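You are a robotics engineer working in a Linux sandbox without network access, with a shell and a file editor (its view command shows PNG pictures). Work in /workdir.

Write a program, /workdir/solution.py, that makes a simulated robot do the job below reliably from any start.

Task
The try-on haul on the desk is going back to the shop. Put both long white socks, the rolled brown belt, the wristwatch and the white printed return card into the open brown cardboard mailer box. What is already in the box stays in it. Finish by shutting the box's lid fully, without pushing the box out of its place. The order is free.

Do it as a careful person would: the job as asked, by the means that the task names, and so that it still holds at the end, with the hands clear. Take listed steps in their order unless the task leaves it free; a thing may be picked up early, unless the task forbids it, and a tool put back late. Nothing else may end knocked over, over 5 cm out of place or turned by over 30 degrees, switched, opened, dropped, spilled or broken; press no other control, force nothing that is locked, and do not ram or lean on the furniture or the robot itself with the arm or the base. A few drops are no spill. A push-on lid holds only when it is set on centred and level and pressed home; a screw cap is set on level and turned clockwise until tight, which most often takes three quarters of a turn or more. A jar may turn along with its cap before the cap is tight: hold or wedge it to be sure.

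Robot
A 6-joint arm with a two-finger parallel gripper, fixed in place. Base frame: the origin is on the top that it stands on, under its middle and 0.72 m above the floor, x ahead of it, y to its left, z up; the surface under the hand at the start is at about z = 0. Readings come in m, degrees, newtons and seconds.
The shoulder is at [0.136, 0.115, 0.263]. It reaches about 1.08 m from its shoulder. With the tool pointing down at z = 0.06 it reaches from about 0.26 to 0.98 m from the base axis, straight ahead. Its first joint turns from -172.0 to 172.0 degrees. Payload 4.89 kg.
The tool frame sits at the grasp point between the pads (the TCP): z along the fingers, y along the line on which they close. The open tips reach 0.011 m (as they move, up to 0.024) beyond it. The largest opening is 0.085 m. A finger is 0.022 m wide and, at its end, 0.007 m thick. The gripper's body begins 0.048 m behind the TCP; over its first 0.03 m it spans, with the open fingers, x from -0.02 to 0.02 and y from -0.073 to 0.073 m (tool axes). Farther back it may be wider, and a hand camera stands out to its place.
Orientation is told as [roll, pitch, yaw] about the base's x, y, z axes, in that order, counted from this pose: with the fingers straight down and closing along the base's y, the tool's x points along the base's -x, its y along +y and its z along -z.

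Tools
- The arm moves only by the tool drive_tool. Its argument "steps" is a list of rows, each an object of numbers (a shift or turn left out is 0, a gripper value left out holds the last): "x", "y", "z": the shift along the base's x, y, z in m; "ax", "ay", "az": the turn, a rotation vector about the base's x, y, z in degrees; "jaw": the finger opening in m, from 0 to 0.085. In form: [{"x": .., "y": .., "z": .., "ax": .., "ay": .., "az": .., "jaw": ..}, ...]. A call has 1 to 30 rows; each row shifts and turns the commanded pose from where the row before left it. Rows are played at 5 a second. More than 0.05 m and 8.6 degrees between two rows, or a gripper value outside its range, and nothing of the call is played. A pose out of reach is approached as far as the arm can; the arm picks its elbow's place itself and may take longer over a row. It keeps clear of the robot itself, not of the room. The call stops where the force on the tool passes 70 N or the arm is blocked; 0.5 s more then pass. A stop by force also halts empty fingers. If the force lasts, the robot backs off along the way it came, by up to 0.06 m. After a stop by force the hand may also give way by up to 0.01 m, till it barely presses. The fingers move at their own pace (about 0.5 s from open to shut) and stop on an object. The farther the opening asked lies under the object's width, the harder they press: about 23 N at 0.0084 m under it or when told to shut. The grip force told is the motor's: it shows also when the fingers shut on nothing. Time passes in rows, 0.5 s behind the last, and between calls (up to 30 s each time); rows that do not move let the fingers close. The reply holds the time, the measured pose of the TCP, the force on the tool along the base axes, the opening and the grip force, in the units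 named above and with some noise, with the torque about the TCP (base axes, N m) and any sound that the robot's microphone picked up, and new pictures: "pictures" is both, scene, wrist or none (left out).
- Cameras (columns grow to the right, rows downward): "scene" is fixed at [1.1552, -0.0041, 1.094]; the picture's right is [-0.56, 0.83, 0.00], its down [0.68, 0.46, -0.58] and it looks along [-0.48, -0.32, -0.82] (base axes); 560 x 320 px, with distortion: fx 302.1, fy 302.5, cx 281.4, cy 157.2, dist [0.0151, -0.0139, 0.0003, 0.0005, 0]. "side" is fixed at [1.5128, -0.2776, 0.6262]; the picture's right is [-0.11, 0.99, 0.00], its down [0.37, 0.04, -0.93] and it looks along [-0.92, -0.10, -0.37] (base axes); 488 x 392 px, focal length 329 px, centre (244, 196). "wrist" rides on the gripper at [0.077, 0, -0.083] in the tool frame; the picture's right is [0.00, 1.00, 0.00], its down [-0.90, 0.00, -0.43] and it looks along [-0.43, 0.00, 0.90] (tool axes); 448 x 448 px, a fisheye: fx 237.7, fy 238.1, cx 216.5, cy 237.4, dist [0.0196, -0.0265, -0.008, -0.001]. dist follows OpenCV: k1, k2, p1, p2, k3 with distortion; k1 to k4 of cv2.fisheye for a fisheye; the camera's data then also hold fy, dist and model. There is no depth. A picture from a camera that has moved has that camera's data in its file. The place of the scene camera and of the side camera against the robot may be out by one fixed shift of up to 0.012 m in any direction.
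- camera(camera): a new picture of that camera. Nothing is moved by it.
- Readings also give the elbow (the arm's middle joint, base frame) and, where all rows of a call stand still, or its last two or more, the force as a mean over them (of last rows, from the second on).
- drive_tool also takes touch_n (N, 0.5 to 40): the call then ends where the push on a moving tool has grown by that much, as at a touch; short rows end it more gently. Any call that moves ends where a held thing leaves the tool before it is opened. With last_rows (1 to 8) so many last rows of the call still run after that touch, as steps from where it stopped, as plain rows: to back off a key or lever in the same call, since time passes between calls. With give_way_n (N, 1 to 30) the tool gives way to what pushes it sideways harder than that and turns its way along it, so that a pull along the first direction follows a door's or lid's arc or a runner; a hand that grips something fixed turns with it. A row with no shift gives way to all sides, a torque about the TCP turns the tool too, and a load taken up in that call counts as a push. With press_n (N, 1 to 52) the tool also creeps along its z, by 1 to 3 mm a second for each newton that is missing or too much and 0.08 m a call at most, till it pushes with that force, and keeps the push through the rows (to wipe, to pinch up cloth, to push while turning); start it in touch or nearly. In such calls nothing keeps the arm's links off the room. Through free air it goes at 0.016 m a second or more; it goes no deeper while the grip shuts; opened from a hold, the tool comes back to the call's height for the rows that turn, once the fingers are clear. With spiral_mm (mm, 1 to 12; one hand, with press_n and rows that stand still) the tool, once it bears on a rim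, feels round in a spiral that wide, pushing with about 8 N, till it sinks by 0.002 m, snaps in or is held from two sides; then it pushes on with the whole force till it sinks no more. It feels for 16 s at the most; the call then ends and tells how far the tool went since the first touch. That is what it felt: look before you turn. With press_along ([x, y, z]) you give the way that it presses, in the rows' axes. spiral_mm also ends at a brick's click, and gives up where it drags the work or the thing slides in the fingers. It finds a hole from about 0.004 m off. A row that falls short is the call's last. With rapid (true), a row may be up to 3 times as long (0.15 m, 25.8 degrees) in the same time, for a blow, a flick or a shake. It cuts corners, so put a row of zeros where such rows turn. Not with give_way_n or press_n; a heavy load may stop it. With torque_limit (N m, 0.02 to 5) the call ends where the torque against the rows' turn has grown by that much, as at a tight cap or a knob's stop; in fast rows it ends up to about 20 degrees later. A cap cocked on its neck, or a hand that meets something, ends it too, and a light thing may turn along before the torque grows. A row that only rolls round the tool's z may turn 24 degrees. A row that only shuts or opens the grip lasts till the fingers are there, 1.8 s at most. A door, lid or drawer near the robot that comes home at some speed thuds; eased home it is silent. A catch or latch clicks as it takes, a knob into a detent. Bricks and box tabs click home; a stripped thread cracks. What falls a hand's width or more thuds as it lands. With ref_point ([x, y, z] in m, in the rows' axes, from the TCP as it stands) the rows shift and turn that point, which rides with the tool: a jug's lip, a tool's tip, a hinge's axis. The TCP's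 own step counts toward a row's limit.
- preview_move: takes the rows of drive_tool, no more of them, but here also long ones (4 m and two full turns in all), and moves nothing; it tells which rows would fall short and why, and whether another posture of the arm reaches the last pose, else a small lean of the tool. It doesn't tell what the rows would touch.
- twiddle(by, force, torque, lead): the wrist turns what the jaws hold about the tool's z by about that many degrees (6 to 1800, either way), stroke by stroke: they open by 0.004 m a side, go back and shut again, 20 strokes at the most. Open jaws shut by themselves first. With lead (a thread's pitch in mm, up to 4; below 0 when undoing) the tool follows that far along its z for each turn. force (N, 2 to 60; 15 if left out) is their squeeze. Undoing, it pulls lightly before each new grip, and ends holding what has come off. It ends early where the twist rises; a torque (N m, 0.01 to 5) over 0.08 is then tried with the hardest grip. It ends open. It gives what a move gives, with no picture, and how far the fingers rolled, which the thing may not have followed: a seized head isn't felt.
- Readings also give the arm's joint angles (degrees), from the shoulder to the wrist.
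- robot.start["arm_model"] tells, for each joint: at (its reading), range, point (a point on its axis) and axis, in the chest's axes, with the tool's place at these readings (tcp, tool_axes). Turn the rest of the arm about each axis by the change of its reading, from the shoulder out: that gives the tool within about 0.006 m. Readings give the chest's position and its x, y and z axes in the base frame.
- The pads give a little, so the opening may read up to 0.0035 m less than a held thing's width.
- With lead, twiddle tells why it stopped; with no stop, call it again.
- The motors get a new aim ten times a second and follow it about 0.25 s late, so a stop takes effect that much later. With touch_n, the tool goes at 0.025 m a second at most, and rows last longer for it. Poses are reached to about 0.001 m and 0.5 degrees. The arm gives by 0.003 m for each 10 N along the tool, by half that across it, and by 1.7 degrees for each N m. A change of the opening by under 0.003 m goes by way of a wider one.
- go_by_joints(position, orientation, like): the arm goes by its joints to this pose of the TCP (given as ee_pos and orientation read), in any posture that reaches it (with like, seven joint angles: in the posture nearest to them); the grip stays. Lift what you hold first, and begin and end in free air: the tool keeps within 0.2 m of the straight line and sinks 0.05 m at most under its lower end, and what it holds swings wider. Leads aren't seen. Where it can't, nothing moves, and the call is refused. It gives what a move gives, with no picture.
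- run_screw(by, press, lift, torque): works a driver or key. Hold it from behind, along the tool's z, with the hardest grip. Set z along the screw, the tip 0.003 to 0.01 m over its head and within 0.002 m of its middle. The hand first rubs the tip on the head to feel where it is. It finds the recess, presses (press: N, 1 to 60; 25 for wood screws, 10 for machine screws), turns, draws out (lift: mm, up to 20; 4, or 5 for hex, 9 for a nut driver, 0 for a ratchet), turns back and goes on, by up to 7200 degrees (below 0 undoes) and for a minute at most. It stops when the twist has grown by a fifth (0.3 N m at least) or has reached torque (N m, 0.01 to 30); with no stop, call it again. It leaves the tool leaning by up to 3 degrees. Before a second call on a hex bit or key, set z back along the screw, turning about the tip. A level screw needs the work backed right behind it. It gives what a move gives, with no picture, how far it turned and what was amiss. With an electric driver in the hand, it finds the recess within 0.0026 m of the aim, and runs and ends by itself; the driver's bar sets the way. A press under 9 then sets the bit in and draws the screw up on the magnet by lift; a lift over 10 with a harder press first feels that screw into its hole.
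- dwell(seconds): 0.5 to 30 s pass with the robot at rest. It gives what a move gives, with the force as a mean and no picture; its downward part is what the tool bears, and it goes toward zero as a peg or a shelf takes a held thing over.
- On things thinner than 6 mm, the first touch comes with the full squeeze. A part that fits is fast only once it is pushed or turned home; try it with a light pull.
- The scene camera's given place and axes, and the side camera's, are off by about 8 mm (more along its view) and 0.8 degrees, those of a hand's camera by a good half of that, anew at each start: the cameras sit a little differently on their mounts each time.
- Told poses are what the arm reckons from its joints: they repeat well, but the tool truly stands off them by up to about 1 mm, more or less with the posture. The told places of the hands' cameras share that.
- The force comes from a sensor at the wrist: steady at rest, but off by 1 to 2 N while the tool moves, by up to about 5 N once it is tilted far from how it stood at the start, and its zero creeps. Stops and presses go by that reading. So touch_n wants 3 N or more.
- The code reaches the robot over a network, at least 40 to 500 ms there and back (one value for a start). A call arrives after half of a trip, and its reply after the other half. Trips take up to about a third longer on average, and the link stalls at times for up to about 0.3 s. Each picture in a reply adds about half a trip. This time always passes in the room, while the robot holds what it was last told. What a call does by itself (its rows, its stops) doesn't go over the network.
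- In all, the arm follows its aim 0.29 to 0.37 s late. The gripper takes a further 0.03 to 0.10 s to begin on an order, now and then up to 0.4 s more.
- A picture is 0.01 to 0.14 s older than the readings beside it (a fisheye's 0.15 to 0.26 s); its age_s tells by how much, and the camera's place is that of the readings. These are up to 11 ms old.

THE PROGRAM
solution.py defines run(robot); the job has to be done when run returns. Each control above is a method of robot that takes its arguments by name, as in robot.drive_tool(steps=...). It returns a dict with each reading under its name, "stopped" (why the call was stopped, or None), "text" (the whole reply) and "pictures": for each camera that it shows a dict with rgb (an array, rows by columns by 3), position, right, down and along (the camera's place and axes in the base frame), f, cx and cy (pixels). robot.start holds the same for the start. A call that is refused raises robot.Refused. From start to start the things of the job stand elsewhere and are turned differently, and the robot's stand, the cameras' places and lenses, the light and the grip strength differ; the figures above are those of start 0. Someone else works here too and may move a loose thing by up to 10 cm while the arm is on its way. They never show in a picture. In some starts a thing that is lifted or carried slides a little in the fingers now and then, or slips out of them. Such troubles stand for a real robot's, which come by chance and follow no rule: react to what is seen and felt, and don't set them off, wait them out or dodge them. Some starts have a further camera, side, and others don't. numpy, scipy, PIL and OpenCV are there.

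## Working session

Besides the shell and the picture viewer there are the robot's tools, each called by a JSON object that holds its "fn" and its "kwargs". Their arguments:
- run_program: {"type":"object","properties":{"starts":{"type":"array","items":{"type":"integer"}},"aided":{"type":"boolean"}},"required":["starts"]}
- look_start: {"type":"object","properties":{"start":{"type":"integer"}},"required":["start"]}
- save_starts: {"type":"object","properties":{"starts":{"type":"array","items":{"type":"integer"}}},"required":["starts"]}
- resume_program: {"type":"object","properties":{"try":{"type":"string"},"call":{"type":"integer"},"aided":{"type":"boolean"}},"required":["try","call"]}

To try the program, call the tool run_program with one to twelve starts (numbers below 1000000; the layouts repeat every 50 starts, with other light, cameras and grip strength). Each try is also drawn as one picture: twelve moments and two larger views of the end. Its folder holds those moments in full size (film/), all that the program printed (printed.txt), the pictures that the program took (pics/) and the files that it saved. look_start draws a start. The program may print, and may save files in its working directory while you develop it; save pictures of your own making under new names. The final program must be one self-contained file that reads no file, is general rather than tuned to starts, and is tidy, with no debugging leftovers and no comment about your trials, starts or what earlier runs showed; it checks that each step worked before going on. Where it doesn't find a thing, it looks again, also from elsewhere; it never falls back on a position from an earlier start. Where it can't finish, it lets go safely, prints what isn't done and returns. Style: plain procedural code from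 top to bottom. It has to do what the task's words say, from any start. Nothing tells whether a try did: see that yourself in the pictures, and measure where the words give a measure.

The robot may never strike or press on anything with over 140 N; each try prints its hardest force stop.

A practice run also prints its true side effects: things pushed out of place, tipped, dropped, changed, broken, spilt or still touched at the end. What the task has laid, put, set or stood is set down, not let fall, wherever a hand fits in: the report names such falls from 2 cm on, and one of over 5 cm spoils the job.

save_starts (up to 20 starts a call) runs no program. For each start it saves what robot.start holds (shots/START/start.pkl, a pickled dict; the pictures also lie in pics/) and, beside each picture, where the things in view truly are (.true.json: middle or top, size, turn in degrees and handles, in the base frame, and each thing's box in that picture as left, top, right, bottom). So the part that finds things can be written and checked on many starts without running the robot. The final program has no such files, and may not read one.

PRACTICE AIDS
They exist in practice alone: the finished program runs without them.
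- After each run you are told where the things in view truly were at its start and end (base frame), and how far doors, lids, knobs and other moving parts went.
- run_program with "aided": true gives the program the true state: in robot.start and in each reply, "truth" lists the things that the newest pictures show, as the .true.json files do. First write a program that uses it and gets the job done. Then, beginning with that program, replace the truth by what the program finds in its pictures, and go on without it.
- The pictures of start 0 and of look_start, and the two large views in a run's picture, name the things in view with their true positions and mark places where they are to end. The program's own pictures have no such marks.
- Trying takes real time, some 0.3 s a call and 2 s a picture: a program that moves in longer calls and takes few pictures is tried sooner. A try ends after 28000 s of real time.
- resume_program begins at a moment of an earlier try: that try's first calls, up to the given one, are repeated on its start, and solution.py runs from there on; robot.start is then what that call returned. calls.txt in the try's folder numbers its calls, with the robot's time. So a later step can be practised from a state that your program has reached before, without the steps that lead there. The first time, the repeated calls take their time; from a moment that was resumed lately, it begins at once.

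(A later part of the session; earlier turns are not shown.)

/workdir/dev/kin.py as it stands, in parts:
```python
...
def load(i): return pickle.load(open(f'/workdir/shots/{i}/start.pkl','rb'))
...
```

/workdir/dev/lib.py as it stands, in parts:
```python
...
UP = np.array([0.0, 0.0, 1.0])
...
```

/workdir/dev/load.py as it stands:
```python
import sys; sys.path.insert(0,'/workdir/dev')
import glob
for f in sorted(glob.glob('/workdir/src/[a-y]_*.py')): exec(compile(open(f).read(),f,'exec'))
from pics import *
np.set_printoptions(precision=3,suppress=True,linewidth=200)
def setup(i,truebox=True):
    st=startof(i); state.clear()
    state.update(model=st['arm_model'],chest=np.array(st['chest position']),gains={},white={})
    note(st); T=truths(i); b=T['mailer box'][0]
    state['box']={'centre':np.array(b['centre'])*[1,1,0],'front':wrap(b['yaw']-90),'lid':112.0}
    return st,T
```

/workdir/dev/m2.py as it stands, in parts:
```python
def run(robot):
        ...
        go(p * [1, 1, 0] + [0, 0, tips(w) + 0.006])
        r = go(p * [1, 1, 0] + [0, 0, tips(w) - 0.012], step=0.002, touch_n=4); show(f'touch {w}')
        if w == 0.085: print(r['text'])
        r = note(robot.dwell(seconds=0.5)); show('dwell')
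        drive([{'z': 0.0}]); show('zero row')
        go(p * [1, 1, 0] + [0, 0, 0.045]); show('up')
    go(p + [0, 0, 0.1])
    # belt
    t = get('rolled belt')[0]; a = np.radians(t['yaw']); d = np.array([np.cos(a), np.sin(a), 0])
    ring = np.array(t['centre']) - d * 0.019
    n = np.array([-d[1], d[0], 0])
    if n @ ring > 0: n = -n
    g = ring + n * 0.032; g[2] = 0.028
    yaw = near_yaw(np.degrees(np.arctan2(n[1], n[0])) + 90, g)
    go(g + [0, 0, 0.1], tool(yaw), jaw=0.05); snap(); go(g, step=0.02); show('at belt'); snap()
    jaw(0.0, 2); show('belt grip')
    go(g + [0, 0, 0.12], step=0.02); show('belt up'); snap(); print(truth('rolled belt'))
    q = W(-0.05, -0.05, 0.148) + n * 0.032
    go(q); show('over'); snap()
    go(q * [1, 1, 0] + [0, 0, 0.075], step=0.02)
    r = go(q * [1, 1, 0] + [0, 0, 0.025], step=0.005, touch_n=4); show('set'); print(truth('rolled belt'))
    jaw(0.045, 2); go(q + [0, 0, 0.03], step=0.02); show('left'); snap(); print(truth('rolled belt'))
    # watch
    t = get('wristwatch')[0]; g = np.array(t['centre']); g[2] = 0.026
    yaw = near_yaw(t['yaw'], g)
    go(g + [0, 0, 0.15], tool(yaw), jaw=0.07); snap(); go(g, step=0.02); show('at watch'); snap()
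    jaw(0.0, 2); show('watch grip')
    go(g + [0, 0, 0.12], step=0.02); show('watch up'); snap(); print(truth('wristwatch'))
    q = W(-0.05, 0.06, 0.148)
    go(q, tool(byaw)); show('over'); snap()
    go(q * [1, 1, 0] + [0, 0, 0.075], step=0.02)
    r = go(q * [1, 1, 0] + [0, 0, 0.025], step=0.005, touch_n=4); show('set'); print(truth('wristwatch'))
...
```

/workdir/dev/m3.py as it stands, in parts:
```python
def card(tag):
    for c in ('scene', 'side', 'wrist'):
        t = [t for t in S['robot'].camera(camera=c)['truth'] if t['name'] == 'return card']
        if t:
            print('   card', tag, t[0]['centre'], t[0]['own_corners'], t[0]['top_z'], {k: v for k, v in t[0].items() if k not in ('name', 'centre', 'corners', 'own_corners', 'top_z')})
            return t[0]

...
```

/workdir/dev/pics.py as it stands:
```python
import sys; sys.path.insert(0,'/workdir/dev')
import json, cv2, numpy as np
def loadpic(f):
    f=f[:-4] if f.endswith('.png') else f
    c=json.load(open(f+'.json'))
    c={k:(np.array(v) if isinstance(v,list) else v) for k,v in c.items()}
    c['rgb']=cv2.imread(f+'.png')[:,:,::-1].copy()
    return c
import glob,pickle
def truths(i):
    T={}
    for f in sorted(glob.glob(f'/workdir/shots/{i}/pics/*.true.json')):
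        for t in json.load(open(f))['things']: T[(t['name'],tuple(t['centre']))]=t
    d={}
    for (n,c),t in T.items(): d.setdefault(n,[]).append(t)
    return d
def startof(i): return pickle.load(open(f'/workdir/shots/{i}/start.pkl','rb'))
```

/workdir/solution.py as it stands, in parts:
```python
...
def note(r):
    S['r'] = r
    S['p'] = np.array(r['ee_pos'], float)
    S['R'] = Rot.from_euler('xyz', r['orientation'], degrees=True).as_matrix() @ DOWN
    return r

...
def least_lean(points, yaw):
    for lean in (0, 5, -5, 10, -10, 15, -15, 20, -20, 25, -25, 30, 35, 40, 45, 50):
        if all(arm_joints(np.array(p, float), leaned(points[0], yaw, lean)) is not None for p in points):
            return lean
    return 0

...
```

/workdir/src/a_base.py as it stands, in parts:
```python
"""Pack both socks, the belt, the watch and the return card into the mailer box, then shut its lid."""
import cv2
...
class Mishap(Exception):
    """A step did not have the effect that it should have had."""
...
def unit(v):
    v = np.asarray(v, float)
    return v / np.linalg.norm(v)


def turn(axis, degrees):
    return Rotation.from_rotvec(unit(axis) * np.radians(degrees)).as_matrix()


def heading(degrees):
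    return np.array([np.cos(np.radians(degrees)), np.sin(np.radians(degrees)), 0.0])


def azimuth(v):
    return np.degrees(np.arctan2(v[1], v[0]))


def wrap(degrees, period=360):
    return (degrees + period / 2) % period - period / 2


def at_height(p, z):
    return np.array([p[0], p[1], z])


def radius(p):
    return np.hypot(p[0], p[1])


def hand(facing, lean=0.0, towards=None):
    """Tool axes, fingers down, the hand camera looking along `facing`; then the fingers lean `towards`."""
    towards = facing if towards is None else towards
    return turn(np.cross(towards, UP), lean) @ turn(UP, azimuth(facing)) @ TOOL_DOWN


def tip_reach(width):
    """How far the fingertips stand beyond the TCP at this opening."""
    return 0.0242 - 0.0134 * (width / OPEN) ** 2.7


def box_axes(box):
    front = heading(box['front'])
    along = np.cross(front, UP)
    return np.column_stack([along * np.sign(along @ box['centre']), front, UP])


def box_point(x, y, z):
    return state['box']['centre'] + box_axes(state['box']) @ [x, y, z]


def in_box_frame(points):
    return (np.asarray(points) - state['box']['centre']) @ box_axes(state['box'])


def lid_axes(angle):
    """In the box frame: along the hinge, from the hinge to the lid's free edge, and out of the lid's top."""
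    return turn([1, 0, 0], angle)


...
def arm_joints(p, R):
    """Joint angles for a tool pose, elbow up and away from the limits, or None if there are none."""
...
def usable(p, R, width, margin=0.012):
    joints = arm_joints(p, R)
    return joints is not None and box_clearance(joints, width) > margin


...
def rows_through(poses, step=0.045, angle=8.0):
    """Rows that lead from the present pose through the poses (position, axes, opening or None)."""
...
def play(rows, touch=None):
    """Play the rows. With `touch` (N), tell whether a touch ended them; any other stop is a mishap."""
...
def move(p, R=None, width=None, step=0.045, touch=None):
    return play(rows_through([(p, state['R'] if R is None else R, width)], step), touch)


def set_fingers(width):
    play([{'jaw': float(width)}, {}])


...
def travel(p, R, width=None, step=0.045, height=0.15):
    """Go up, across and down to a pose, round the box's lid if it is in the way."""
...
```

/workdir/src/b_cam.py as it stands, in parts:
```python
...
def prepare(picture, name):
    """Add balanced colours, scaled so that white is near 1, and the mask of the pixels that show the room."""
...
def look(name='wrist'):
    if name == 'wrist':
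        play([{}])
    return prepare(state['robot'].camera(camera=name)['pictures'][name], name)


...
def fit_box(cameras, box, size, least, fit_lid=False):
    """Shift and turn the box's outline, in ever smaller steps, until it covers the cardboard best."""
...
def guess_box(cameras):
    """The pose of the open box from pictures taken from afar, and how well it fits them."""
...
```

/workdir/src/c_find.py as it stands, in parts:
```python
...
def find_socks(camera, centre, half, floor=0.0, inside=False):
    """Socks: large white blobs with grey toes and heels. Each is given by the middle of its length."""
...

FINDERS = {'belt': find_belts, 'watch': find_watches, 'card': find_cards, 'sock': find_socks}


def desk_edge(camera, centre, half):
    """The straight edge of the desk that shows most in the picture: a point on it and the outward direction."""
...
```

View /workdir/dev/a.png

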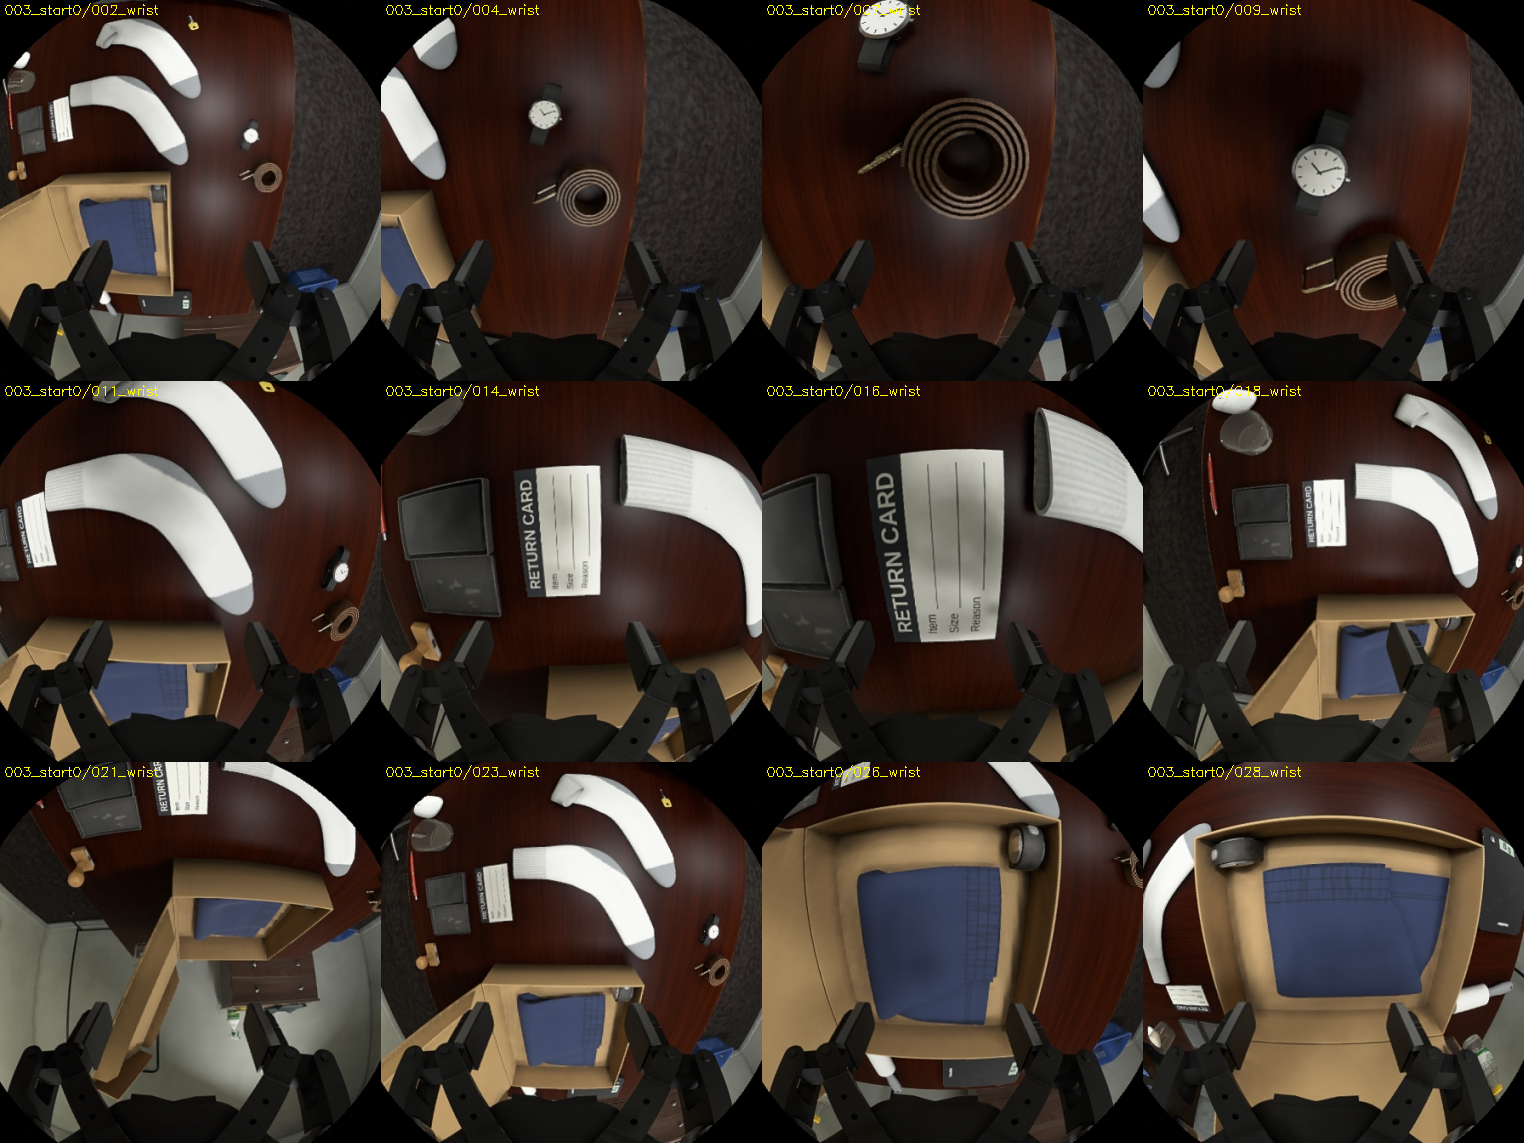

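View /workdir/dev/b.png

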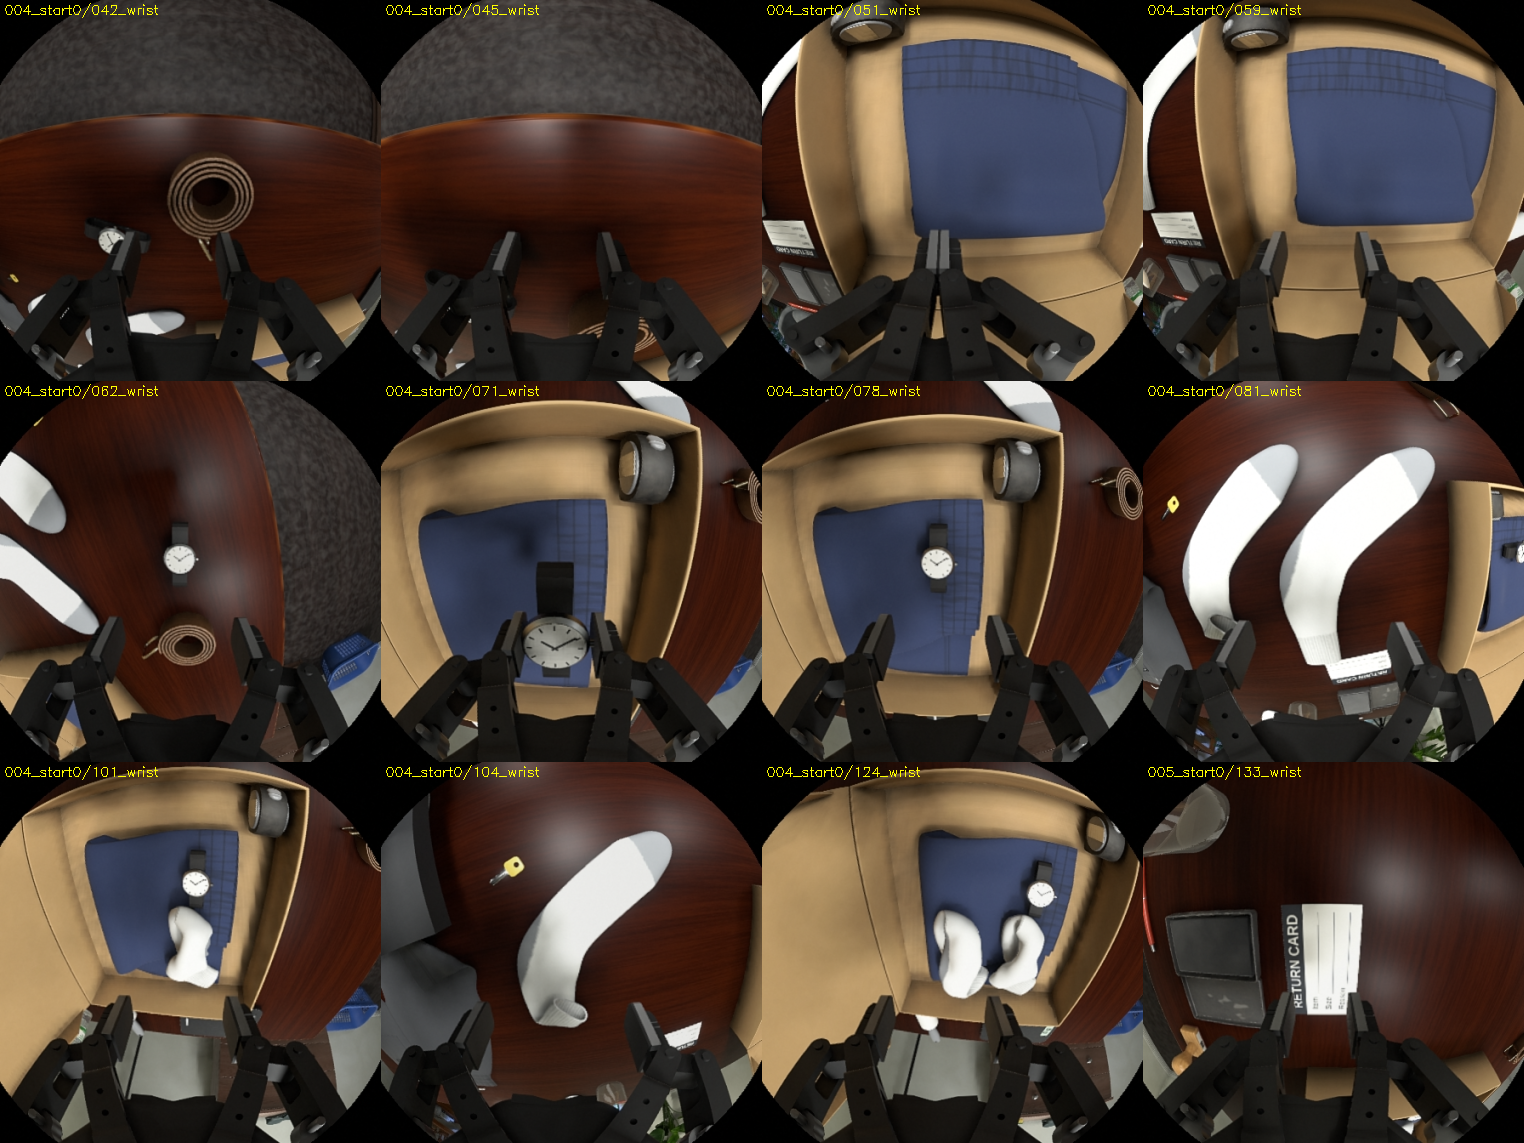

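```bash
cd /workdir; cat >> dev/load.py <<'E'
def usepic(f,width=0.085):
    c=loadpic(f)
    # tool axes from camera axes
    A=np.column_stack([c['right'],c['down'],c['along']])
    Bt=np.column_stack([[0,1,0],unit([-0.9026,0,-0.4305]),unit([-0.4305,0,0.9026])])
    R=A@Bt.T; R=Rotation.from_matrix(R).as_matrix()
    p=c['position']-R@[0.077,0,-0.083]
    j=arm_joints(p,R)
    state.update(p=p,R=R,width=width)
    if j is not None: state['joints']=j
    return prepare(c,'wrist')
def ringc(t): return np.array(t['centre'])-0.019*heading(t['yaw'])
E
cat > dev/t.py <<'E'
from load import *
import time,glob
st,T=setup(0)
prepare(st['pictures']['wrist'],'wrist')
fs=sorted(glob.glob('/workdir/runs/003_start0/pics/*_wrist.png'))+['/workdir/runs/004_start0/pics/%s_wrist.png'%k for k in ('042','062','081','104')]
for f in fs:
    cam=usepic(f)
    s=f[-13:-10]+' %s w%.0f'%(state['p'].round(2),state['white']['wrist'])
    for kind,tp,ta in (('belt',ringc(T['rolled belt'][0]),T['rolled belt'][0]['yaw']),('watch',T['wristwatch'][0]['centre'],T['wristwatch'][0]['yaw']),('card',T['return card'][0]['centre'],azimuth(np.subtract(*T['return card'][0]['own_corners'][:2])))):
        F=FINDERS[kind](cam,np.array(tp),0.16)
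        s+=' |%s '%kind[0]+' '.join('%.3f:%.1fmm,%.0f'%(f['score'],1000*radius(f['p']-tp),wrap(azimuth(f['axis'])-ta,360 if kind=='belt' else 180)) for f in F)
    s+=' |s '+' '.join('%s a%.3f l%.2f %s'%(in_box_frame(f['p'])[:2].round(3),f['area'],f['length'],f['whole']) for f in find_socks(cam,box_point(-0.4,0.1,0),0.4))
    e=desk_edge(cam,box_point(-0.35,0.45,0),0.35)
    s+=' |e '+('none' if e is None else '%.4f %.1f'%(in_box_frame(e['p'])[1],wrap(azimuth(e['out'])-state['box']['front'])))
    print(s)
E
cd dev; python3 t.py; cat ../shots/0/pics/000_wrist.json; echo; python3 - <<'E'
import json
for t in json.load(open('/workdir/shots/0/pics/000_wrist.true.json'))['things']: print(t)
E
```

```text
000 [ 0.46 -0.1   0.62] w190 |b 0.035:12.2mm,0 |w 0.807:8.5mm,-27 0.665:189.3mm,-58 |c  |s [-0.397  0.085] a0.031 l0.41 True [-0.547  0.133] a0.027 l0.34 True |e 0.5156 -0.1
002 [ 0.55 -0.2   0.45] w212 |b 0.061:9.1mm,0 |w 0.854:8.9mm,-3 0.490:187.5mm,-17 |c 0.955:4.0mm,-1 |s [-0.397  0.079] a0.030 l0.41 True [-0.547  0.133] a0.027 l0.34 True |e 0.5139 0.1
004 [0.6 0.  0.2] w207 |b 0.024:4.5mm,0 |w 0.930:5.8mm,-0 0.617:177.3mm,-39 |c  |s [-0.295  0.163] a0.013 l0.18 False |e 0.5164 0.0
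007 [0.68 0.02 0.08] w206 |b 0.111:4.0mm,0 |w 0.888:6.7mm,6 |c  |s  |e 0.5159 0.0
009 [ 0.56 -0.02  0.08] w206 |b 0.084:8.1mm,0 0.014:54.7mm,120 |w 0.801:5.8mm,2 |c  |s  |e 0.5150 0.0
011 [ 0.5 -0.3  0.2] w188 |b 0.057:14.3mm,0 |w 0.896:8.5mm,1 0.401:189.3mm,-42 |c  |s [-0.397  0.085] a0.030 l0.41 False [-0.493  0.169] a0.015 l0.21 False |e 0.5137 0.7
014 [ 0.5  -0.55  0.1 ] w182 |b  |w  |c 1.487:3.6mm,-1 |s [-0.379  0.067] a0.020 l0.39 False |e none
016 [ 0.5  -0.55  0.03] w179 |b  |w  |c 1.498:3.7mm,-1 |s  |e none
018 [ 0.5  -0.56  0.3 ] w179 |b 0.052:17.0mm,0 |w 0.780:10.4mm,-18 |c 0.958:4.4mm,-0 |s [-0.391  0.079] a0.031 l0.41 True [-0.529  0.127] a0.021 l0.33 False |e 0.5176 -1.3
021 [ 0.45 -0.55  0.3 ] w178 |b  |w  |c  |s  |e none
023 [ 0.5  -0.4   0.35] w192 |b 0.056:10.0mm,0 |w 0.921:6.3mm,1 0.451:189.8mm,-35 |c 1.476:2.3mm,-0 |s [-0.391  0.085] a0.031 l0.41 True [-0.541  0.139] a0.028 l0.35 True |e 0.5197 -0.1
026 [ 0.8  -0.38  0.25] w216 |b  |w  |c  |s  |e none
028 [ 0.8  -0.38  0.25] w209 |b  |w  |c 0.964:5.6mm,-1 |s [-0.397  0.067] a0.027 l0.37 False |e none
031 [ 0.8  -0.38  0.25] w209 |b  |w  |c  |s  |e none
033 [ 0.7 -0.3  0.3] w212 |b 0.087:8.2mm,0 |w 0.737:6.7mm,6 0.415:178.9mm,-19 |c  |s [-0.367  0.109] a0.024 l0.34 False |e 0.5166 -0.0
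042 [0.6  0.04 0.13] w232 |b 0.093:7.3mm,0 |w  |c  |s  |e 0.5185 -0.1
062 [ 0.52 -0.02  0.18] w233 |b 0.093:94.5mm,0 |w 0.883:6.1mm,-3 0.430:180.2mm,-45 |c  |s [-0.349  0.133] a0.016 l0.22 False |e 0.5152 -0.1
081 [ 0.44 -0.31  0.18] w247 |b  |w 0.543:192.8mm,81 |c  |s [-0.427  0.037] a0.037 l0.53 False [-0.541  0.145] a0.023 l0.30 False |e none
104 [ 0.26 -0.27  0.18] w229 |b  |w 0.570:199.6mm,-67 |c  |s [-0.559  0.139] a0.027 l0.36 True |e none
{"position": [0.3852, -0.1043, 0.7045], "right": [0.0001, 1.0, -0.0002], "down": [0.9028, 0.0001, 0.4303], "along": [0.4303, -0.0003, -0.9028], "f": 237.7, "cx": 216.5, "cy": 237.4, "fy": 238.1, "dist": [0.0196, -0.0265, -0.008, -0.001], "model": "fisheye", "age_s": 0.193}
{'name': 'white sock', 'centre': [0.461, -0.327, 0.008], 'corners': [[0.428, -0.502, 0.011], [0.607, -0.202, 0.01], [0.578, -0.183, 0.011], [0.366, -0.502, 0.01]], 'top_z': 0.022, 'own_corners': [[0.605, -0.194, 0.01], [0.39, -0.296, 0.009], [0.366, -0.502, 0.01], [0.428, -0.502, 0.011]], 'lies_open': 1.0, 'neck': [0.487, -0.316, 0.006], 'box': [79, 124, 191, 211]}
{'name': 'mailer box', 'centre': [0.83, -0.4, 0.048], 'size': [0.4, 0.34, 0.095], 'yaw': 180.0, 'tilt': 0, 'foot_top_z': [0.0, 0.095], 'box': [69, 213, 184, 325]}
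{'name': 'white sock', 'centre': [0.29, -0.29, 0.01], 'corners': [[0.257, -0.426, 0.01], [0.432, -0.172, 0.01], [0.403, -0.153, 0.011], [0.188, -0.384, 0.009]], 'top_z': 0.04, 'own_corners': [[0.43, -0.164, 0.01], [0.215, -0.266, 0.009], [0.235, -0.363, 0.032], [0.278, -0.399, 0.026]], 'lies_open': 0.96, 'neck': [0.312, -0.286, 0.006], 'box': [97, 66, 200, 157]}
{'name': 'rolled belt', 'centre': [0.635, 0.021, 0.019], 'size': [0.124, 0.086, 0.038], 'yaw': -90.0, 'tilt': 1, 'foot_top_z': [-0.001, 0.038], 'box': [235, 201, 276, 231]}
{'name': 'wristwatch', 'centre': [0.522, -0.02, 0.014], 'size': [0.088, 0.043, 0.027], 'yaw': 163.0, 'tilt': 0, 'foot_top_z': [0.0, 0.028], 'box': [234, 165, 251, 193]}
{'name': 'return card', 'centre': [0.46, -0.555, 0.0], 'corners': [[0.398, -0.596, 0.0], [0.525, -0.59, 0.0], [0.521, -0.514, 0.0], [0.394, -0.521, 0.0]], 'top_z': 0.0, 'own_corners': [[0.521, -0.514, 0.0], [0.394, -0.521, 0.0], [0.398, -0.596, 0.0], [0.525, -0.59, 0.0]], 'lies_open': 1.0, 'box': [62, 145, 94, 187]}
{'name': 'mailer lid', 'centre': [0.83, -0.639, 0.276], 'handles': [[0.83, -0.659, 0.43]], 'moves': 'turns', 'axis': [1.0, 0.0, 0.0], 'pivot': [0.83, -0.57, 0.095], 'now': 112.0, 'shut_open': [0.0, 112.0], 'box': [-22, 224, 108, 398]}
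```

```bash
cd /workdir; cat > dev/t.py <<'E'
from load import *
import time
seen=set()
for i in range(40):
    st,T=setup(i)
    key=tuple(in_box_frame(np.zeros(3)).round(2))+(round(state['box']['front']),)
    if key in seen: continue
    seen.add(key)
    B=box_axes(state['box']); X,Y=B[:,0],B[:,1]
    print(i,key)
    if len(seen)>5: continue
    for pitch in (0,10,20):
      for flip in (1,-1):
        out=[]
        for ang in (130,112,85,50,10):
            L=B@lid_axes(ang); z=turn(np.cross(UP,X),pitch)@X
            y=unit(L[:,2]-z*(L[:,2]@z))*flip; R=np.column_stack([np.cross(y,z),y,z])
            p=box_point(*HINGE)+L@[-0.185,0.29,-0.02]
            j=arm_joints(p,R); out.append('None' if j is None else str(j[[3,4,5,6]].round().astype(int)))
        print('   lid',pitch,flip,*out)
    for sk in (0,-10,10):
        out=[]
        for x in (-0.46,-0.42,-0.38,-0.34,-0.3):
            d=turn(UP,sk)@-Y; R=hand(np.cross(UP,d),88,d); g=box_point(x,0.515,0)-0.042*d
            js=[arm_joints(q,R) for q in (g,g-0.07*d,g-0.07*d+0.15*UP,g+0.04*d+0.09*UP,g+0.04*d+0.25*UP)]
            out.append(''.join('.' if j is None else 'Y' for j in js)+('' if js[0] is None else str(js[0][[3,4,5,6]].round().astype(int))))
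        print('   pinch',sk,*out)
    for lean in (0,15,30,45,60):
        print('   far',lean,[[max([x for x in np.arange(-0.2,0.2,0.01) if arm_joints(box_point(x,y,z),hand(X,lean)) is not None],default=-1).__round__(2).__float__() for z in (0.05,0.2,0.33)] for y in (-0.09,0,0.09)])
E
cd dev; python3 t.py
```

```text
0 (np.float64(-0.83), np.float64(0.4), np.float64(0.0), 90)
   lid 0 1 None [  53  207   17 -158] None [107 243  28 140] None
   lid 0 -1 None [ 53 207  17  22] [ 83 222  21  -5] [107 243  28 -40] None
   lid 10 1 None None [ 91 194  23 151] [113 221  29 122] [115 249  35  85]
   lid 10 -1 [ 46 169  18   8] [ 66 179  20  -7] [ 91 194  23 -29] [113 221  29 -58] [115 249  35 -95]
   lid 20 1 None [ 69 156  27 155] [ 92 171  29 135] [115 199  35 110] [121 232  39  74]
   lid 20 -1 [ 51 147  26 -11] [ 69 156  27 -25] [ 92 171  29 -45] [115 199  35 -70] [ 121  232   39 -106]
   pinch 0 YYYYY[104  76 143  87] YYYYY[ 99  73 146  87] YYYYY[ 94  70 148  87] YYYYY[ 89  66 150  86] YYYYY[ 83  62 152  86]
   pinch -10 YYYYY[ 98  72 137  88] YYYYY[ 93  68 139  88] YYYYY[ 88  64 141  88] YYYYY[ 81  60 143  87] YYYYY[ 74  56 145  87]
   pinch 10 YYYYY[109  81 150  87] YYYYY[106  79 153  86] YYYYY[101  76 156  86] YYYYY[ 96  73 158  85] YYYYY[ 91  70 160  84]
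   far 0 [[-0.01, -0.03, -0.08], [0.04, 0.02, -0.02], [0.08, 0.06, 0.02]]
   far 15 [[0.05, 0.04, -0.01], [0.1, 0.09, 0.05], [0.14, 0.13, 0.09]]
   far 30 [[0.1, 0.1, 0.06], [0.15, 0.15, 0.12], [0.19, 0.19, 0.16]]
   far 45 [[0.13, 0.14, 0.12], [0.18, 0.19, 0.17], [0.19, 0.19, 0.19]]
   far 60 [[0.14, 0.16, 0.15], [0.19, 0.19, 0.19], [0.19, 0.19, 0.19]]
1 (np.float64(-0.83), np.float64(0.4), np.float64(0.0), -180)
   lid 0 1 [  34  200   21 -140] [  59  210   23 -158] None [106 243  37 140] None
   lid 0 -1 [ 34 200  21  40] [ 59 210  23  22] [ 85 223  28  -5] [106 243  37 -40] None
   lid 10 1 [  51  179   23 -165] None [ 91 201  30 157] [111 224  39 128] [111 250  46  90]
   lid 10 -1 [ 51 179  23  15] [ 69 187  25   0] [ 91 201  30 -23] [111 224  39 -52] [111 250  45 -90]
   lid 20 1 None [ 72 166  31 164] [ 93 180  35 144] [113 205  43 119] [116 234  49  82]
   lid 20 -1 [ 56 159  29  -2] [ 72 166  31 -16] [ 93 180  35 -36] [113 205  43 -61] [116 234  49 -98]
   pinch 0 YYYYY[ 88  65 142  87] YYYYY[ 83  61 144  87] YYYYY[ 77  58 146  87] YYYYY[ 70  54 148  87] YYYYY[ 63  50 150  86]
   pinch -10 YYYYY[ 82  60 135  88] YYYYY[ 76  56 137  88] YYYYY[ 69  52 139  88] YYYYY[ 61  48 141  88] YYYYY[ 52  43 142  87]
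   pinch 10 YYYYY[ 95  70 149  87] YYYYY[ 90  67 152  86] YYYYY[ 85  64 154  86] YYYYY[ 79  61 156  85] YYYYY[ 73  57 158  85]
   far 0 [[-0.03, -0.05, -0.1], [0.01, -0.01, -0.06], [0.04, 0.02, -0.02]]
   far 15 [[0.03, 0.01, -0.03], [0.07, 0.06, 0.02], [0.1, 0.09, 0.05]]
   far 30 [[0.08, 0.07, 0.04], [0.12, 0.11, 0.08], [0.15, 0.14, 0.12]]
   far 45 [[0.11, 0.11, 0.09], [0.15, 0.16, 0.14], [0.18, 0.19, 0.17]]
   far 60 [[0.11, 0.13, 0.12], [0.15, 0.17, 0.17], [0.18, 0.19, 0.19]]
2 (np.float64(-0.88), np.float64(0.4), np.float64(0.0), -180)
   lid 0 1 None [  50  206   27 -158] None [ 98 238  42 140] [ 97 257  49 100]
   lid 0 -1 None [ 50 206  27  22] [ 78 219  32  -5] [ 98 238  42 -40] [ 97 257  49 -80]
   lid 10 1 [  39  176   26 -161] None [ 84 200  34 160] [103 221  43 129] [104 244  50  92]
   lid 10 -1 [ 39 176  26  19] [ 60 185  29   3] [ 84 199  34 -20] [103 221  43 -51] [104 244  50 -88]
   lid 20 1 None None [ 85 180  38 148] [105 203  46 121] [108 229  53  84]
   lid 20 -1 [ 45 157  32   2] [ 63 166  34 -12] [ 85 180  38 -32] [105 203  46 -59] [108 229  53 -96]
   pinch 0 YYYYY[ 81  60 145  87] YYYYY[ 75  57 147  87] YYYYY[ 68  53 149  87] YYYYY[ 61  48 150  86] YYYYY[ 51  43 152  86]
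   pinch -10 YYYYY[ 74  55 138  88] YYYYY[ 67  51 140  88] YYYYY[ 59  46 141  88] YYYYY[ 49  41 143  87] Y..YY[ 37  34 144  87]
   pinch 10 YYYYY[ 89  66 152  86] YYYYY[ 84  63 155  86] YYYYY[ 78  60 157  85] YYYYY[ 71  56 159  85] YYYYY[ 64  52 160  84]
   far 0 [[-0.08, -0.1, -0.15], [-0.04, -0.06, -0.11], [-0.01, -0.03, -0.07]]
   far 15 [[-0.02, -0.04, -0.08], [0.02, 0.01, -0.03], [0.05, 0.04, 0.0]]
   far 30 [[0.03, 0.02, -0.01], [0.07, 0.06, 0.03], [0.1, 0.09, 0.07]]
   far 45 [[0.06, 0.06, 0.04], [0.1, 0.11, 0.09], [0.13, 0.14, 0.12]]
   far 60 [[0.06, 0.08, 0.07], [0.1, 0.12, 0.12], [0.13, 0.15, 0.15]]
3 (np.float64(-0.88), np.float64(0.4), np.float64(0.0), 135)
   lid 0 1 [  24  195   21 -140] [  54  207   23 -158] None [103 241  37 140] None
   lid 0 -1 [ 24 195  21  40] [ 54 207  23  22] [ 82 221  28  -5] [103 241  37 -40] None
   lid 10 1 [  44  175   23 -165] None [ 88 199  30 157] [108 222  38 127] [109 247  45  90]
   lid 10 -1 [ 44 175  23  15] [ 64 185  25   0] [ 88 199  30 -23] [108 222  38 -53] [109 247  45 -90]
   lid 20 1 None [ 67 164  31 164] [ 89 178  35 144] [110 203  42 118] [114 232  48  82]
   lid 20 -1 [ 50 156  29  -2] [ 67 164  31 -16] [ 89 178  35 -36] [110 203  42 -62] [114 232  48 -98]
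   pinch 0 YYYYY[ 90  66 144  87] YYYYY[ 84  63 146  87] YYYYY[ 78  59 148  87] YYYYY[ 72  55 150  86] YYYYY[ 64  51 152  86]
   pinch -10 YYYYY[ 83  61 137  88] YYYYY[ 77  58 139  88] YYYYY[ 70  53 141  88] YYYYY[ 63  49 142  87] YYYYY[ 54  44 144  87]
   pinch 10 YYYYY[ 97  72 151  86] YYYYY[ 92  69 154  86] YYYYY[ 87  66 156  86] YYYYY[ 81  62 158  85] YYYYY[ 75  59 160  85]
   far 0 [[-0.05, -0.07, -0.12], [0.0, -0.02, -0.07], [0.03, 0.01, -0.03]]
   far 15 [[0.01, 0.0, -0.05], [0.06, 0.04, 0.0], [0.09, 0.08, 0.04]]
   far 30 [[0.06, 0.06, 0.02], [0.11, 0.1, 0.07], [0.14, 0.13, 0.1]]
   far 45 [[0.09, 0.1, 0.08], [0.13, 0.14, 0.12], [0.17, 0.17, 0.16]]
   far 60 [[0.1, 0.12, 0.11], [0.14, 0.16, 0.15], [0.17, 0.19, 0.19]]
4 (np.float64(-0.78), np.float64(0.4), np.float64(0.0), 135)
   lid 0 1 None [  68  215   16 -158] None [116 250  26 140] None
   lid 0 -1 None [ 68 215  16  22] [ 94 228  19  -5] [116 250  26 -40] None
   lid 10 1 None None [101 198  22 149] [122 225  28 121] [123 257  34  85]
   lid 10 -1 [ 63 175  17   5] [ 79 183  19 -10] [101 198  22 -31] [122 225  28 -59] [123 257  34 -95]
   lid 20 1 None [ 81 159  26 152] [103 173  28 133] [125 202  34 109] [129 239  39  74]
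   lid 20 -1 [ 67 152  25 -14] [ 81 159  26 -28] [103 173  28 -47] [125 202  34 -71] [ 129  239   39 -106]
   pinch 0 YYYYY[101  73 137  88] YYYYY[ 97  70 140  88] YYYYY[ 92  67 143  87] YYYYY[ 87  64 145  87] YYYYY[ 81  61 147  87]
   pinch -10 YYYYY[ 96  70 131  88] YYYYY[ 91  66 134  88] YYYYY[ 86  63 136  88] YYYYY[ 80  59 138  88] YYYYY[ 74  55 140  88]
   pinch 10 YYYYY[106  78 143  87] YYYYY[102  75 147  87] YYYYY[ 99  73 150  87] YYYYY[ 94  70 152  86] YYYYY[ 89  67 155  86]
   far 0 [[0.05, 0.03, -0.02], [0.1, 0.08, 0.03], [0.13, 0.11, 0.07]]
   far 15 [[0.11, 0.1, 0.05], [0.16, 0.14, 0.1], [0.19, 0.18, 0.14]]
   far 30 [[0.16, 0.16, 0.12], [0.19, 0.19, 0.17], [0.19, 0.19, 0.19]]
   far 45 [[0.19, 0.19, 0.18], [0.19, 0.19, 0.19], [0.19, 0.19, 0.19]]
   far 60 [[0.19, 0.19, 0.19], [0.19, 0.19, 0.19], [0.19, 0.19, 0.19]]
5 (np.float64(-0.78), np.float64(0.4), np.float64(0.0), 90)
6 (np.float64(-0.83), np.float64(0.4), np.float64(0.0), 135)
7 (np.float64(-0.78), np.float64(0.4), np.float64(0.0), -180)
```

```bash
cd /workdir; ls src; cat > src/d_seek.py <<'E'


# ---------------------------------------------------------------- looking round

def view_of(point, distance):
    """Aim the open hand at a point from about this far and take a picture."""
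    outward = unit(at_height(point, 0))
    swings = (0, 40, -40) if radius(point) > 0.42 else (100, -100, 140, -140)
    for back in (distance, distance + 0.08, distance + 0.16):
        for lean in (0, 12, -12, 24, -24, 36, 48):
            for swing in swings:
                R = hand(turn(UP, swing) @ outward, lean, outward)
                if usable(point - back * R[:, 2], R, OPEN, 0.03):
                    travel(point - back * R[:, 2], R, OPEN)
                    return look()
    raise Mishap('there is no way to look at that place')


def view_inside():
    """Look into the box from above, and note where it stands."""
    camera = view_of(box_point(-0.02, 0, 0), 0.26)
    state['box'] = fit_box([camera], state['box'], 0.008, 0.002)[1]
    state['inside'] = camera
    return camera


def view_lid():
    """Look along the hinge, which shows how far the lid is open."""
    along = box_axes(state['box'])[:, 0]
    travel(box_point(-BOX_X - 0.14, 0, 0.38), hand(along, 25), OPEN)
    camera = look()
    score, state['box'] = fit_box([camera], state['box'], 0.016, 0.002, fit_lid=True)
    return score, camera


def find_box():
    """Find the box in the first pictures, or else with the hand turned elsewhere, and confirm it from close by."""
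    pictures = state['robot'].start['pictures']
    cameras = [prepare(pictures[name], name) for name in ('wrist', 'scene')]
    for swing in (0, -50, 100, -150):
        if swing:
            about = turn(UP, swing)
            if arm_joints(about @ state['p'], about @ state['R']) is None:
                continue
            play(rows_through([(turn(UP, swing * k / 20) @ state['p'], turn(UP, swing * k / 20) @ state['R'], None)
                               for k in range(1, 21)]))
            cameras = [look(), look('scene')]
        score, state['box'] = guess_box(cameras)
        if score > 0.4:
            score, camera = view_lid()
            if score > 0.6:
                state['views'] = [camera, cameras[0]]
                return
    raise Mishap('the box was not found')


def nearest(things, point):
    return min(things, key=lambda thing: radius(thing['p'] - point), default=None)


def confirm(kind, point):
    """Take a close look at a place; return the thing if it is there or near by."""
    camera = view_of(at_height(point, 0), 0.28 if kind == 'sock' else 0.16)
    things = FINDERS[kind](camera, point, 0.4 if kind == 'sock' else 0.17)
    thing = nearest([thing for thing in things if thing['score'] > SURE[kind]], point)
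    return thing and {**thing, 'camera': camera}


def desk_spots():
    """Places round the box from which the desk within reach is seen."""
    spots = [box_point(x, y, 0) for x, y in ((-0.42, 0.3), (-0.08, 0.36), (-0.42, -0.08), (-0.68, 0.1), (0.2, 0.36))]
    return [spot for spot in spots if 0.25 < radius(spot) < 1.1]


def seek(kind, hints=()):
    """Find a thing on the desk: where it was last, where earlier pictures show it, then from all round the box."""
    tried = []
    sources = [('place', hint) for hint in hints] + [('picture', camera) for camera in state['views']]
    for source, value in sources + [('spot', spot) for spot in desk_spots()]:
        try:
            if source == 'place':
                guesses = [value]
            else:
                camera = view_of(value, 0.32) if source == 'spot' else value
                things = FINDERS[kind](camera, at_height(camera['position'] + 0.3 * camera['along'], 0), 0.6)
                guesses = [thing['p'] for thing in things if 0.15 < radius(thing['p']) < 1.15][:2]
            for guess in guesses:
                if all(radius(guess - place) > 0.04 for place in tried):
                    tried.append(guess)
                    thing = confirm(kind, guess)
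                    if thing:
                        return thing
        except Mishap as mishap:
            print('while looking for the %s: %s' % (kind, mishap))
    return None
E
cat > src/e_sock.py <<'E'


# ---------------------------------------------------------------- socks

def pinch_cloth(point, R):
    """Press the open fingertips on the cloth and sweep them together just above the surface under it."""
    def tips_down(width):
        return at_height(point, point[2] + 0.002 + 0.011 * np.hypot(*R[:2, 2])) - tip_reach(width) * R[:, 2]

    move(tips_down(OPEN) + 0.002 * UP, R, step=0.005, touch=12)
    spare = max(state['p'][2] - tips_down(OPEN)[2] - 0.002, 0) * UP
    play(rows_through([(tips_down(width) + spare, R, width) for width in np.linspace(OPEN, 0, 6)]) + [{}])
E
python3 - <<'E'
import re
p='/workdir/src/c_find.py'; s=open(p).read()
s=s.replace("FINDERS = {'belt': find_belts, 'watch': find_watches, 'card': find_cards, 'sock': find_socks}\n","FINDERS = {'belt': find_belts, 'watch': find_watches, 'card': find_cards, 'sock': find_socks}\nSURE = {'belt': 0.03, 'watch': 0.65, 'card': 0.8, 'sock': 0.33}\n")
open(p,'w').write(s)
E
cat > dev/m5.py <<'E'

def tsock(tag):
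    T = state['robot'].camera(camera='scene')['truth']
    for t in T:
        if t['name'] == 'white sock' and abs(in_box_frame(t['centre'])[0]) < 0.25:
            print('  ', tag, in_box_frame(t['centre']).round(3), 'top', t['top_z'], in_box_frame(t['own_corners']).round(2).tolist())

def run(robot):
    np.set_printoptions(precision=3, suppress=True, linewidth=200)
    state.update(robot=robot, model=robot.start['arm_model'], chest=np.array(robot.start['chest position']), gains={}, white={})
    note(robot.start)
    b = [t for t in robot.start['truth'] if t['name'] == 'mailer box'][0]
    def boxerr(tag): print(tag, in_box_frame(b['centre'])[:2], round(wrap(state['box']['front'] - b['yaw'] + 90), 1), state['box']['lid'])
    find_box(); boxerr('side')
    view_inside(); boxerr('inside')
    lengthwise = abs(wrap(state['box']['front'] - 135)) > 20
    X, Y = box_axes(state['box'])[:, :2].T
    for lane in (-0.1, -0.01):
        sock = seek('sock'); print('sock', in_box_frame(sock['p']), sock['area'], sock['length'])
        f = np.cross(UP, sock['axis']) if lengthwise else sock['axis']
        g = sock['p']
        Rs = [least_lean([g + 0.02 * UP, g + 0.34 * UP], s * f, OPEN) for s in (1, -1)]
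        R = max([R for R in Rs if R is not None], key=lambda R: -R[:, 0] @ -state['R'][:, 0])
        travel(g + 0.045 * UP, R, OPEN); look()
        pinch_cloth(g, R); print('grip', state['width'], state['reply']['contact_force'], state['p'])
        move(at_height(g, 0.33), step=0.03); look()
        pts = [box_point(0.06, lane, 0.33), box_point(0.06, lane, 0.19)]
        for x in (0.08, 0.06, 0.04, 0.02, 0.0):
            pts = [box_point(x, lane, 0.32), box_point(x, lane, 0.19), box_point(x - 0.16, lane, 0.055)]
            Rs = [hand(s * Y, lean, X) for lean in (20, 30, 40) for s in (-1, 1)]
            Rs = [R for R in Rs if all(usable(p, R, w, 0.005) for p, w in zip(pts, (0.01, 0.01, 0.04)))]
            if Rs: break
        print('lay from', x, Rs[0][:, 2])
        travel(pts[0], Rs[0], step=0.03); look(); tsock('hang')
        move(pts[1], step=0.02); move(pts[2], step=0.02); tsock('low')
        set_fingers(0.04); move(pts[2] + 0.15 * UP - 0.02 * Rs[0][:, 2], step=0.03)
        view_inside(); tsock('left')
        state['views'] = state['views'][:1]
E
cat src/[a-e]_*.py dev/m5.py > solution.py; python3 -c "import ast;ast.parse(open('solution.py').read())"
```

```text
a_base.py
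b_cam.py
c_find.py
```

{"fn": "run_program", "kwargs": {"starts": [2,3], "aided": true}}

```text
start 2: the program crashed; ended at 29 s after 17 calls; force stops 0; side effects: sock is still touched; picture: runs/007_start2/film.png
truly, at the start (base frame, m): white sock middle [0.327, 0.512, 0.008], its own corners (two of the hem, then the upper outer ends) [[0.194, 0.655, 0.01], [0.296, 0.44, 0.009], [0.502, 0.416, 0.01], [0.502, 0.478, 0.011]], the middle of its top edge [0.316, 0.537, 0.006], 100% lying open; mailer box middle [0.4, 0.88, 0.048], turned -90.0 degrees; white sock middle [0.29, 0.34, 0.01], its own corners (two of the hem, then the upper outer ends) [[0.164, 0.48, 0.01], [0.266, 0.265, 0.009], [0.363, 0.285, 0.032], [0.399, 0.328, 0.026]], the middle of its top edge [0.286, 0.362, 0.006], 96% lying open; rolled belt middle [0.112, 0.786, 0.019], turned -123.0 degrees; wristwatch middle [0.097, 0.57, 0.014], turned 94.0 degrees; return card middle [0.555, 0.51, 0.0], its own corners [[0.514, 0.571, 0.0], [0.52, 0.444, 0.0], [0.596, 0.448, 0.0], [0.59, 0.575, 0.0]], 100% lying open; mailer lid middle [0.639, 0.88, 0.276], turned to 112.0 degrees (shut 0.0, open 112.0)
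truly, at the end (base frame, m): white sock middle [0.33, 0.491, 0.235], its own corners (two of the hem, then the upper outer ends) [[0.314, 0.525, 0.127], [0.292, 0.443, 0.325], [0.362, 0.478, 0.149], [0.386, 0.521, 0.17]], the middle of its top edge [0.341, 0.512, 0.292], 26% lying open; mailer box middle [0.4, 0.88, 0.048], turned -90.0 degrees; white sock middle [0.29, 0.34, 0.01], its own corners (two of the hem, then the upper outer ends) [[0.164, 0.48, 0.01], [0.266, 0.265, 0.009], [0.363, 0.285, 0.032], [0.399, 0.328, 0.026]], the middle of its top edge [0.286, 0.362, 0.006], 96% lying open; rolled belt middle [0.112, 0.786, 0.019], turned -123.0 degrees; wristwatch middle [0.097, 0.57, 0.014], turned 94.0 degrees; return card middle [0.555, 0.51, 0.0], its own corners [[0.514, 0.571, 0.0], [0.52, 0.444, 0.0], [0.596, 0.448, 0.0], [0.59, 0.575, 0.0]], 100% lying open; mailer lid middle [0.639, 0.88, 0.276], turned to 112.0 degrees (shut 0.0, open 112.0); tape measure middle [0.26, 0.72, 0.037], turned -90.0 degrees; door key middle [0.175, 0.26, 0.001], turned -70.0 degrees
truly, parts that move: mailer lid turns from 0 (shut) to 112 (open) degrees: 112 at the start, 112 to 112 on the way, 112 at the end
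side [-0.001  0.003] -1.0 116.75
inside [ 0.01  -0.002] -0.5 116.75
sock [-0.396  0.074  0.   ] 0.032454000000000004 0.4181383679750839
grip 0.0087 [0.5, -0.6, 10.1] [0.322 0.475 0.029]
Traceback (most recent call last):
  File "solution.py", line 780, in run
    print('lay from', x, Rs[0][:, 2])
                         ~~^^^
IndexError: list index out of range

start 3: the program crashed; ended at 30 s after 17 calls; force stops 0; side effects: sock is still touched; picture: runs/007_start3/film.png
truly, at the start (base frame, m): white sock middle [0.593, 0.131, 0.008], its own corners (two of the hem, then the upper outer ends) [[0.6, 0.326, 0.01], [0.521, 0.102, 0.009], [0.649, -0.061, 0.01], [0.693, -0.017, 0.011]], the middle of its top edge [0.603, 0.157, 0.006], 100% lying open; mailer box middle [0.905, 0.339, 0.048], turned -135.0 degrees; white sock middle [0.445, 0.035, 0.01], its own corners (two of the hem, then the upper outer ends) [[0.455, 0.223, 0.01], [0.376, -0.001, 0.009], [0.459, -0.055, 0.032], [0.514, -0.051, 0.026]], the middle of its top edge [0.458, 0.054, 0.006], 96% lying open; rolled belt middle [0.567, 0.637, 0.019], turned 53.0 degrees; wristwatch middle [0.477, 0.324, 0.014], turned -115.0 degrees; return card middle [0.753, -0.032, 0.0], its own corners [[0.767, 0.041, 0.0], [0.682, -0.054, 0.0], [0.739, -0.104, 0.0], [0.824, -0.01, 0.0]], 100% lying open; mailer lid middle [1.074, 0.171, 0.276], turned to 112.0 degrees (shut 0.0, open 112.0)
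truly, at the end (base frame, m): white sock middle [0.58, 0.1, 0.255], its own corners (two of the hem, then the upper outer ends) [[0.586, 0.154, 0.131], [0.552, 0.105, 0.301], [0.603, 0.016, 0.205], [0.623, 0.063, 0.211]], the middle of its top edge [0.587, 0.116, 0.293], 31% lying open; mailer box middle [0.905, 0.339, 0.048], turned -135.0 degrees; white sock middle [0.445, 0.035, 0.01], its own corners (two of the hem, then the upper outer ends) [[0.455, 0.223, 0.01], [0.376, -0.001, 0.009], [0.459, -0.055, 0.032], [0.514, -0.051, 0.026]], the middle of its top edge [0.458, 0.054, 0.006], 96% lying open; rolled belt middle [0.567, 0.637, 0.019], turned 53.0 degrees; wristwatch middle [0.477, 0.324, 0.014], turned -115.0 degrees; return card middle [0.753, -0.032, 0.0], its own corners [[0.767, 0.041, 0.0], [0.682, -0.054, 0.0], [0.739, -0.104, 0.0], [0.824, -0.01, 0.0]], 100% lying open; mailer lid middle [1.074, 0.171, 0.276], turned to 112.0 degrees (shut 0.0, open 112.0); tape measure middle [0.693, 0.326, 0.037], turned -135.0 degrees; door key middle [0.307, 0.06, 0.001], turned -115.0 degrees
truly, parts that move: mailer lid turns from 0 (shut) to 112 (open) degrees: 112 at the start, 112 to 112 on the way, 112 at the end; wide desk drawer slides from 0 (shut) to 328 (open) mm: 0 at the start, 0 to 0 on the way, 0 at the end
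side [-0.005  0.002] -1.0 112.25
inside [-0.004 -0.001] -0.5 112.25
sock [-0.416  0.054  0.   ] 0.034992 0.48869568966812205
grip 0.0084 [-0.5, -1.2, 3.3] [0.572 0.089 0.028]
Traceback (most recent call last):
  File "solution.py", line 780, in run
    print('lay from', x, Rs[0][:, 2])
                         ~~^^^
IndexError: list index out of range
```

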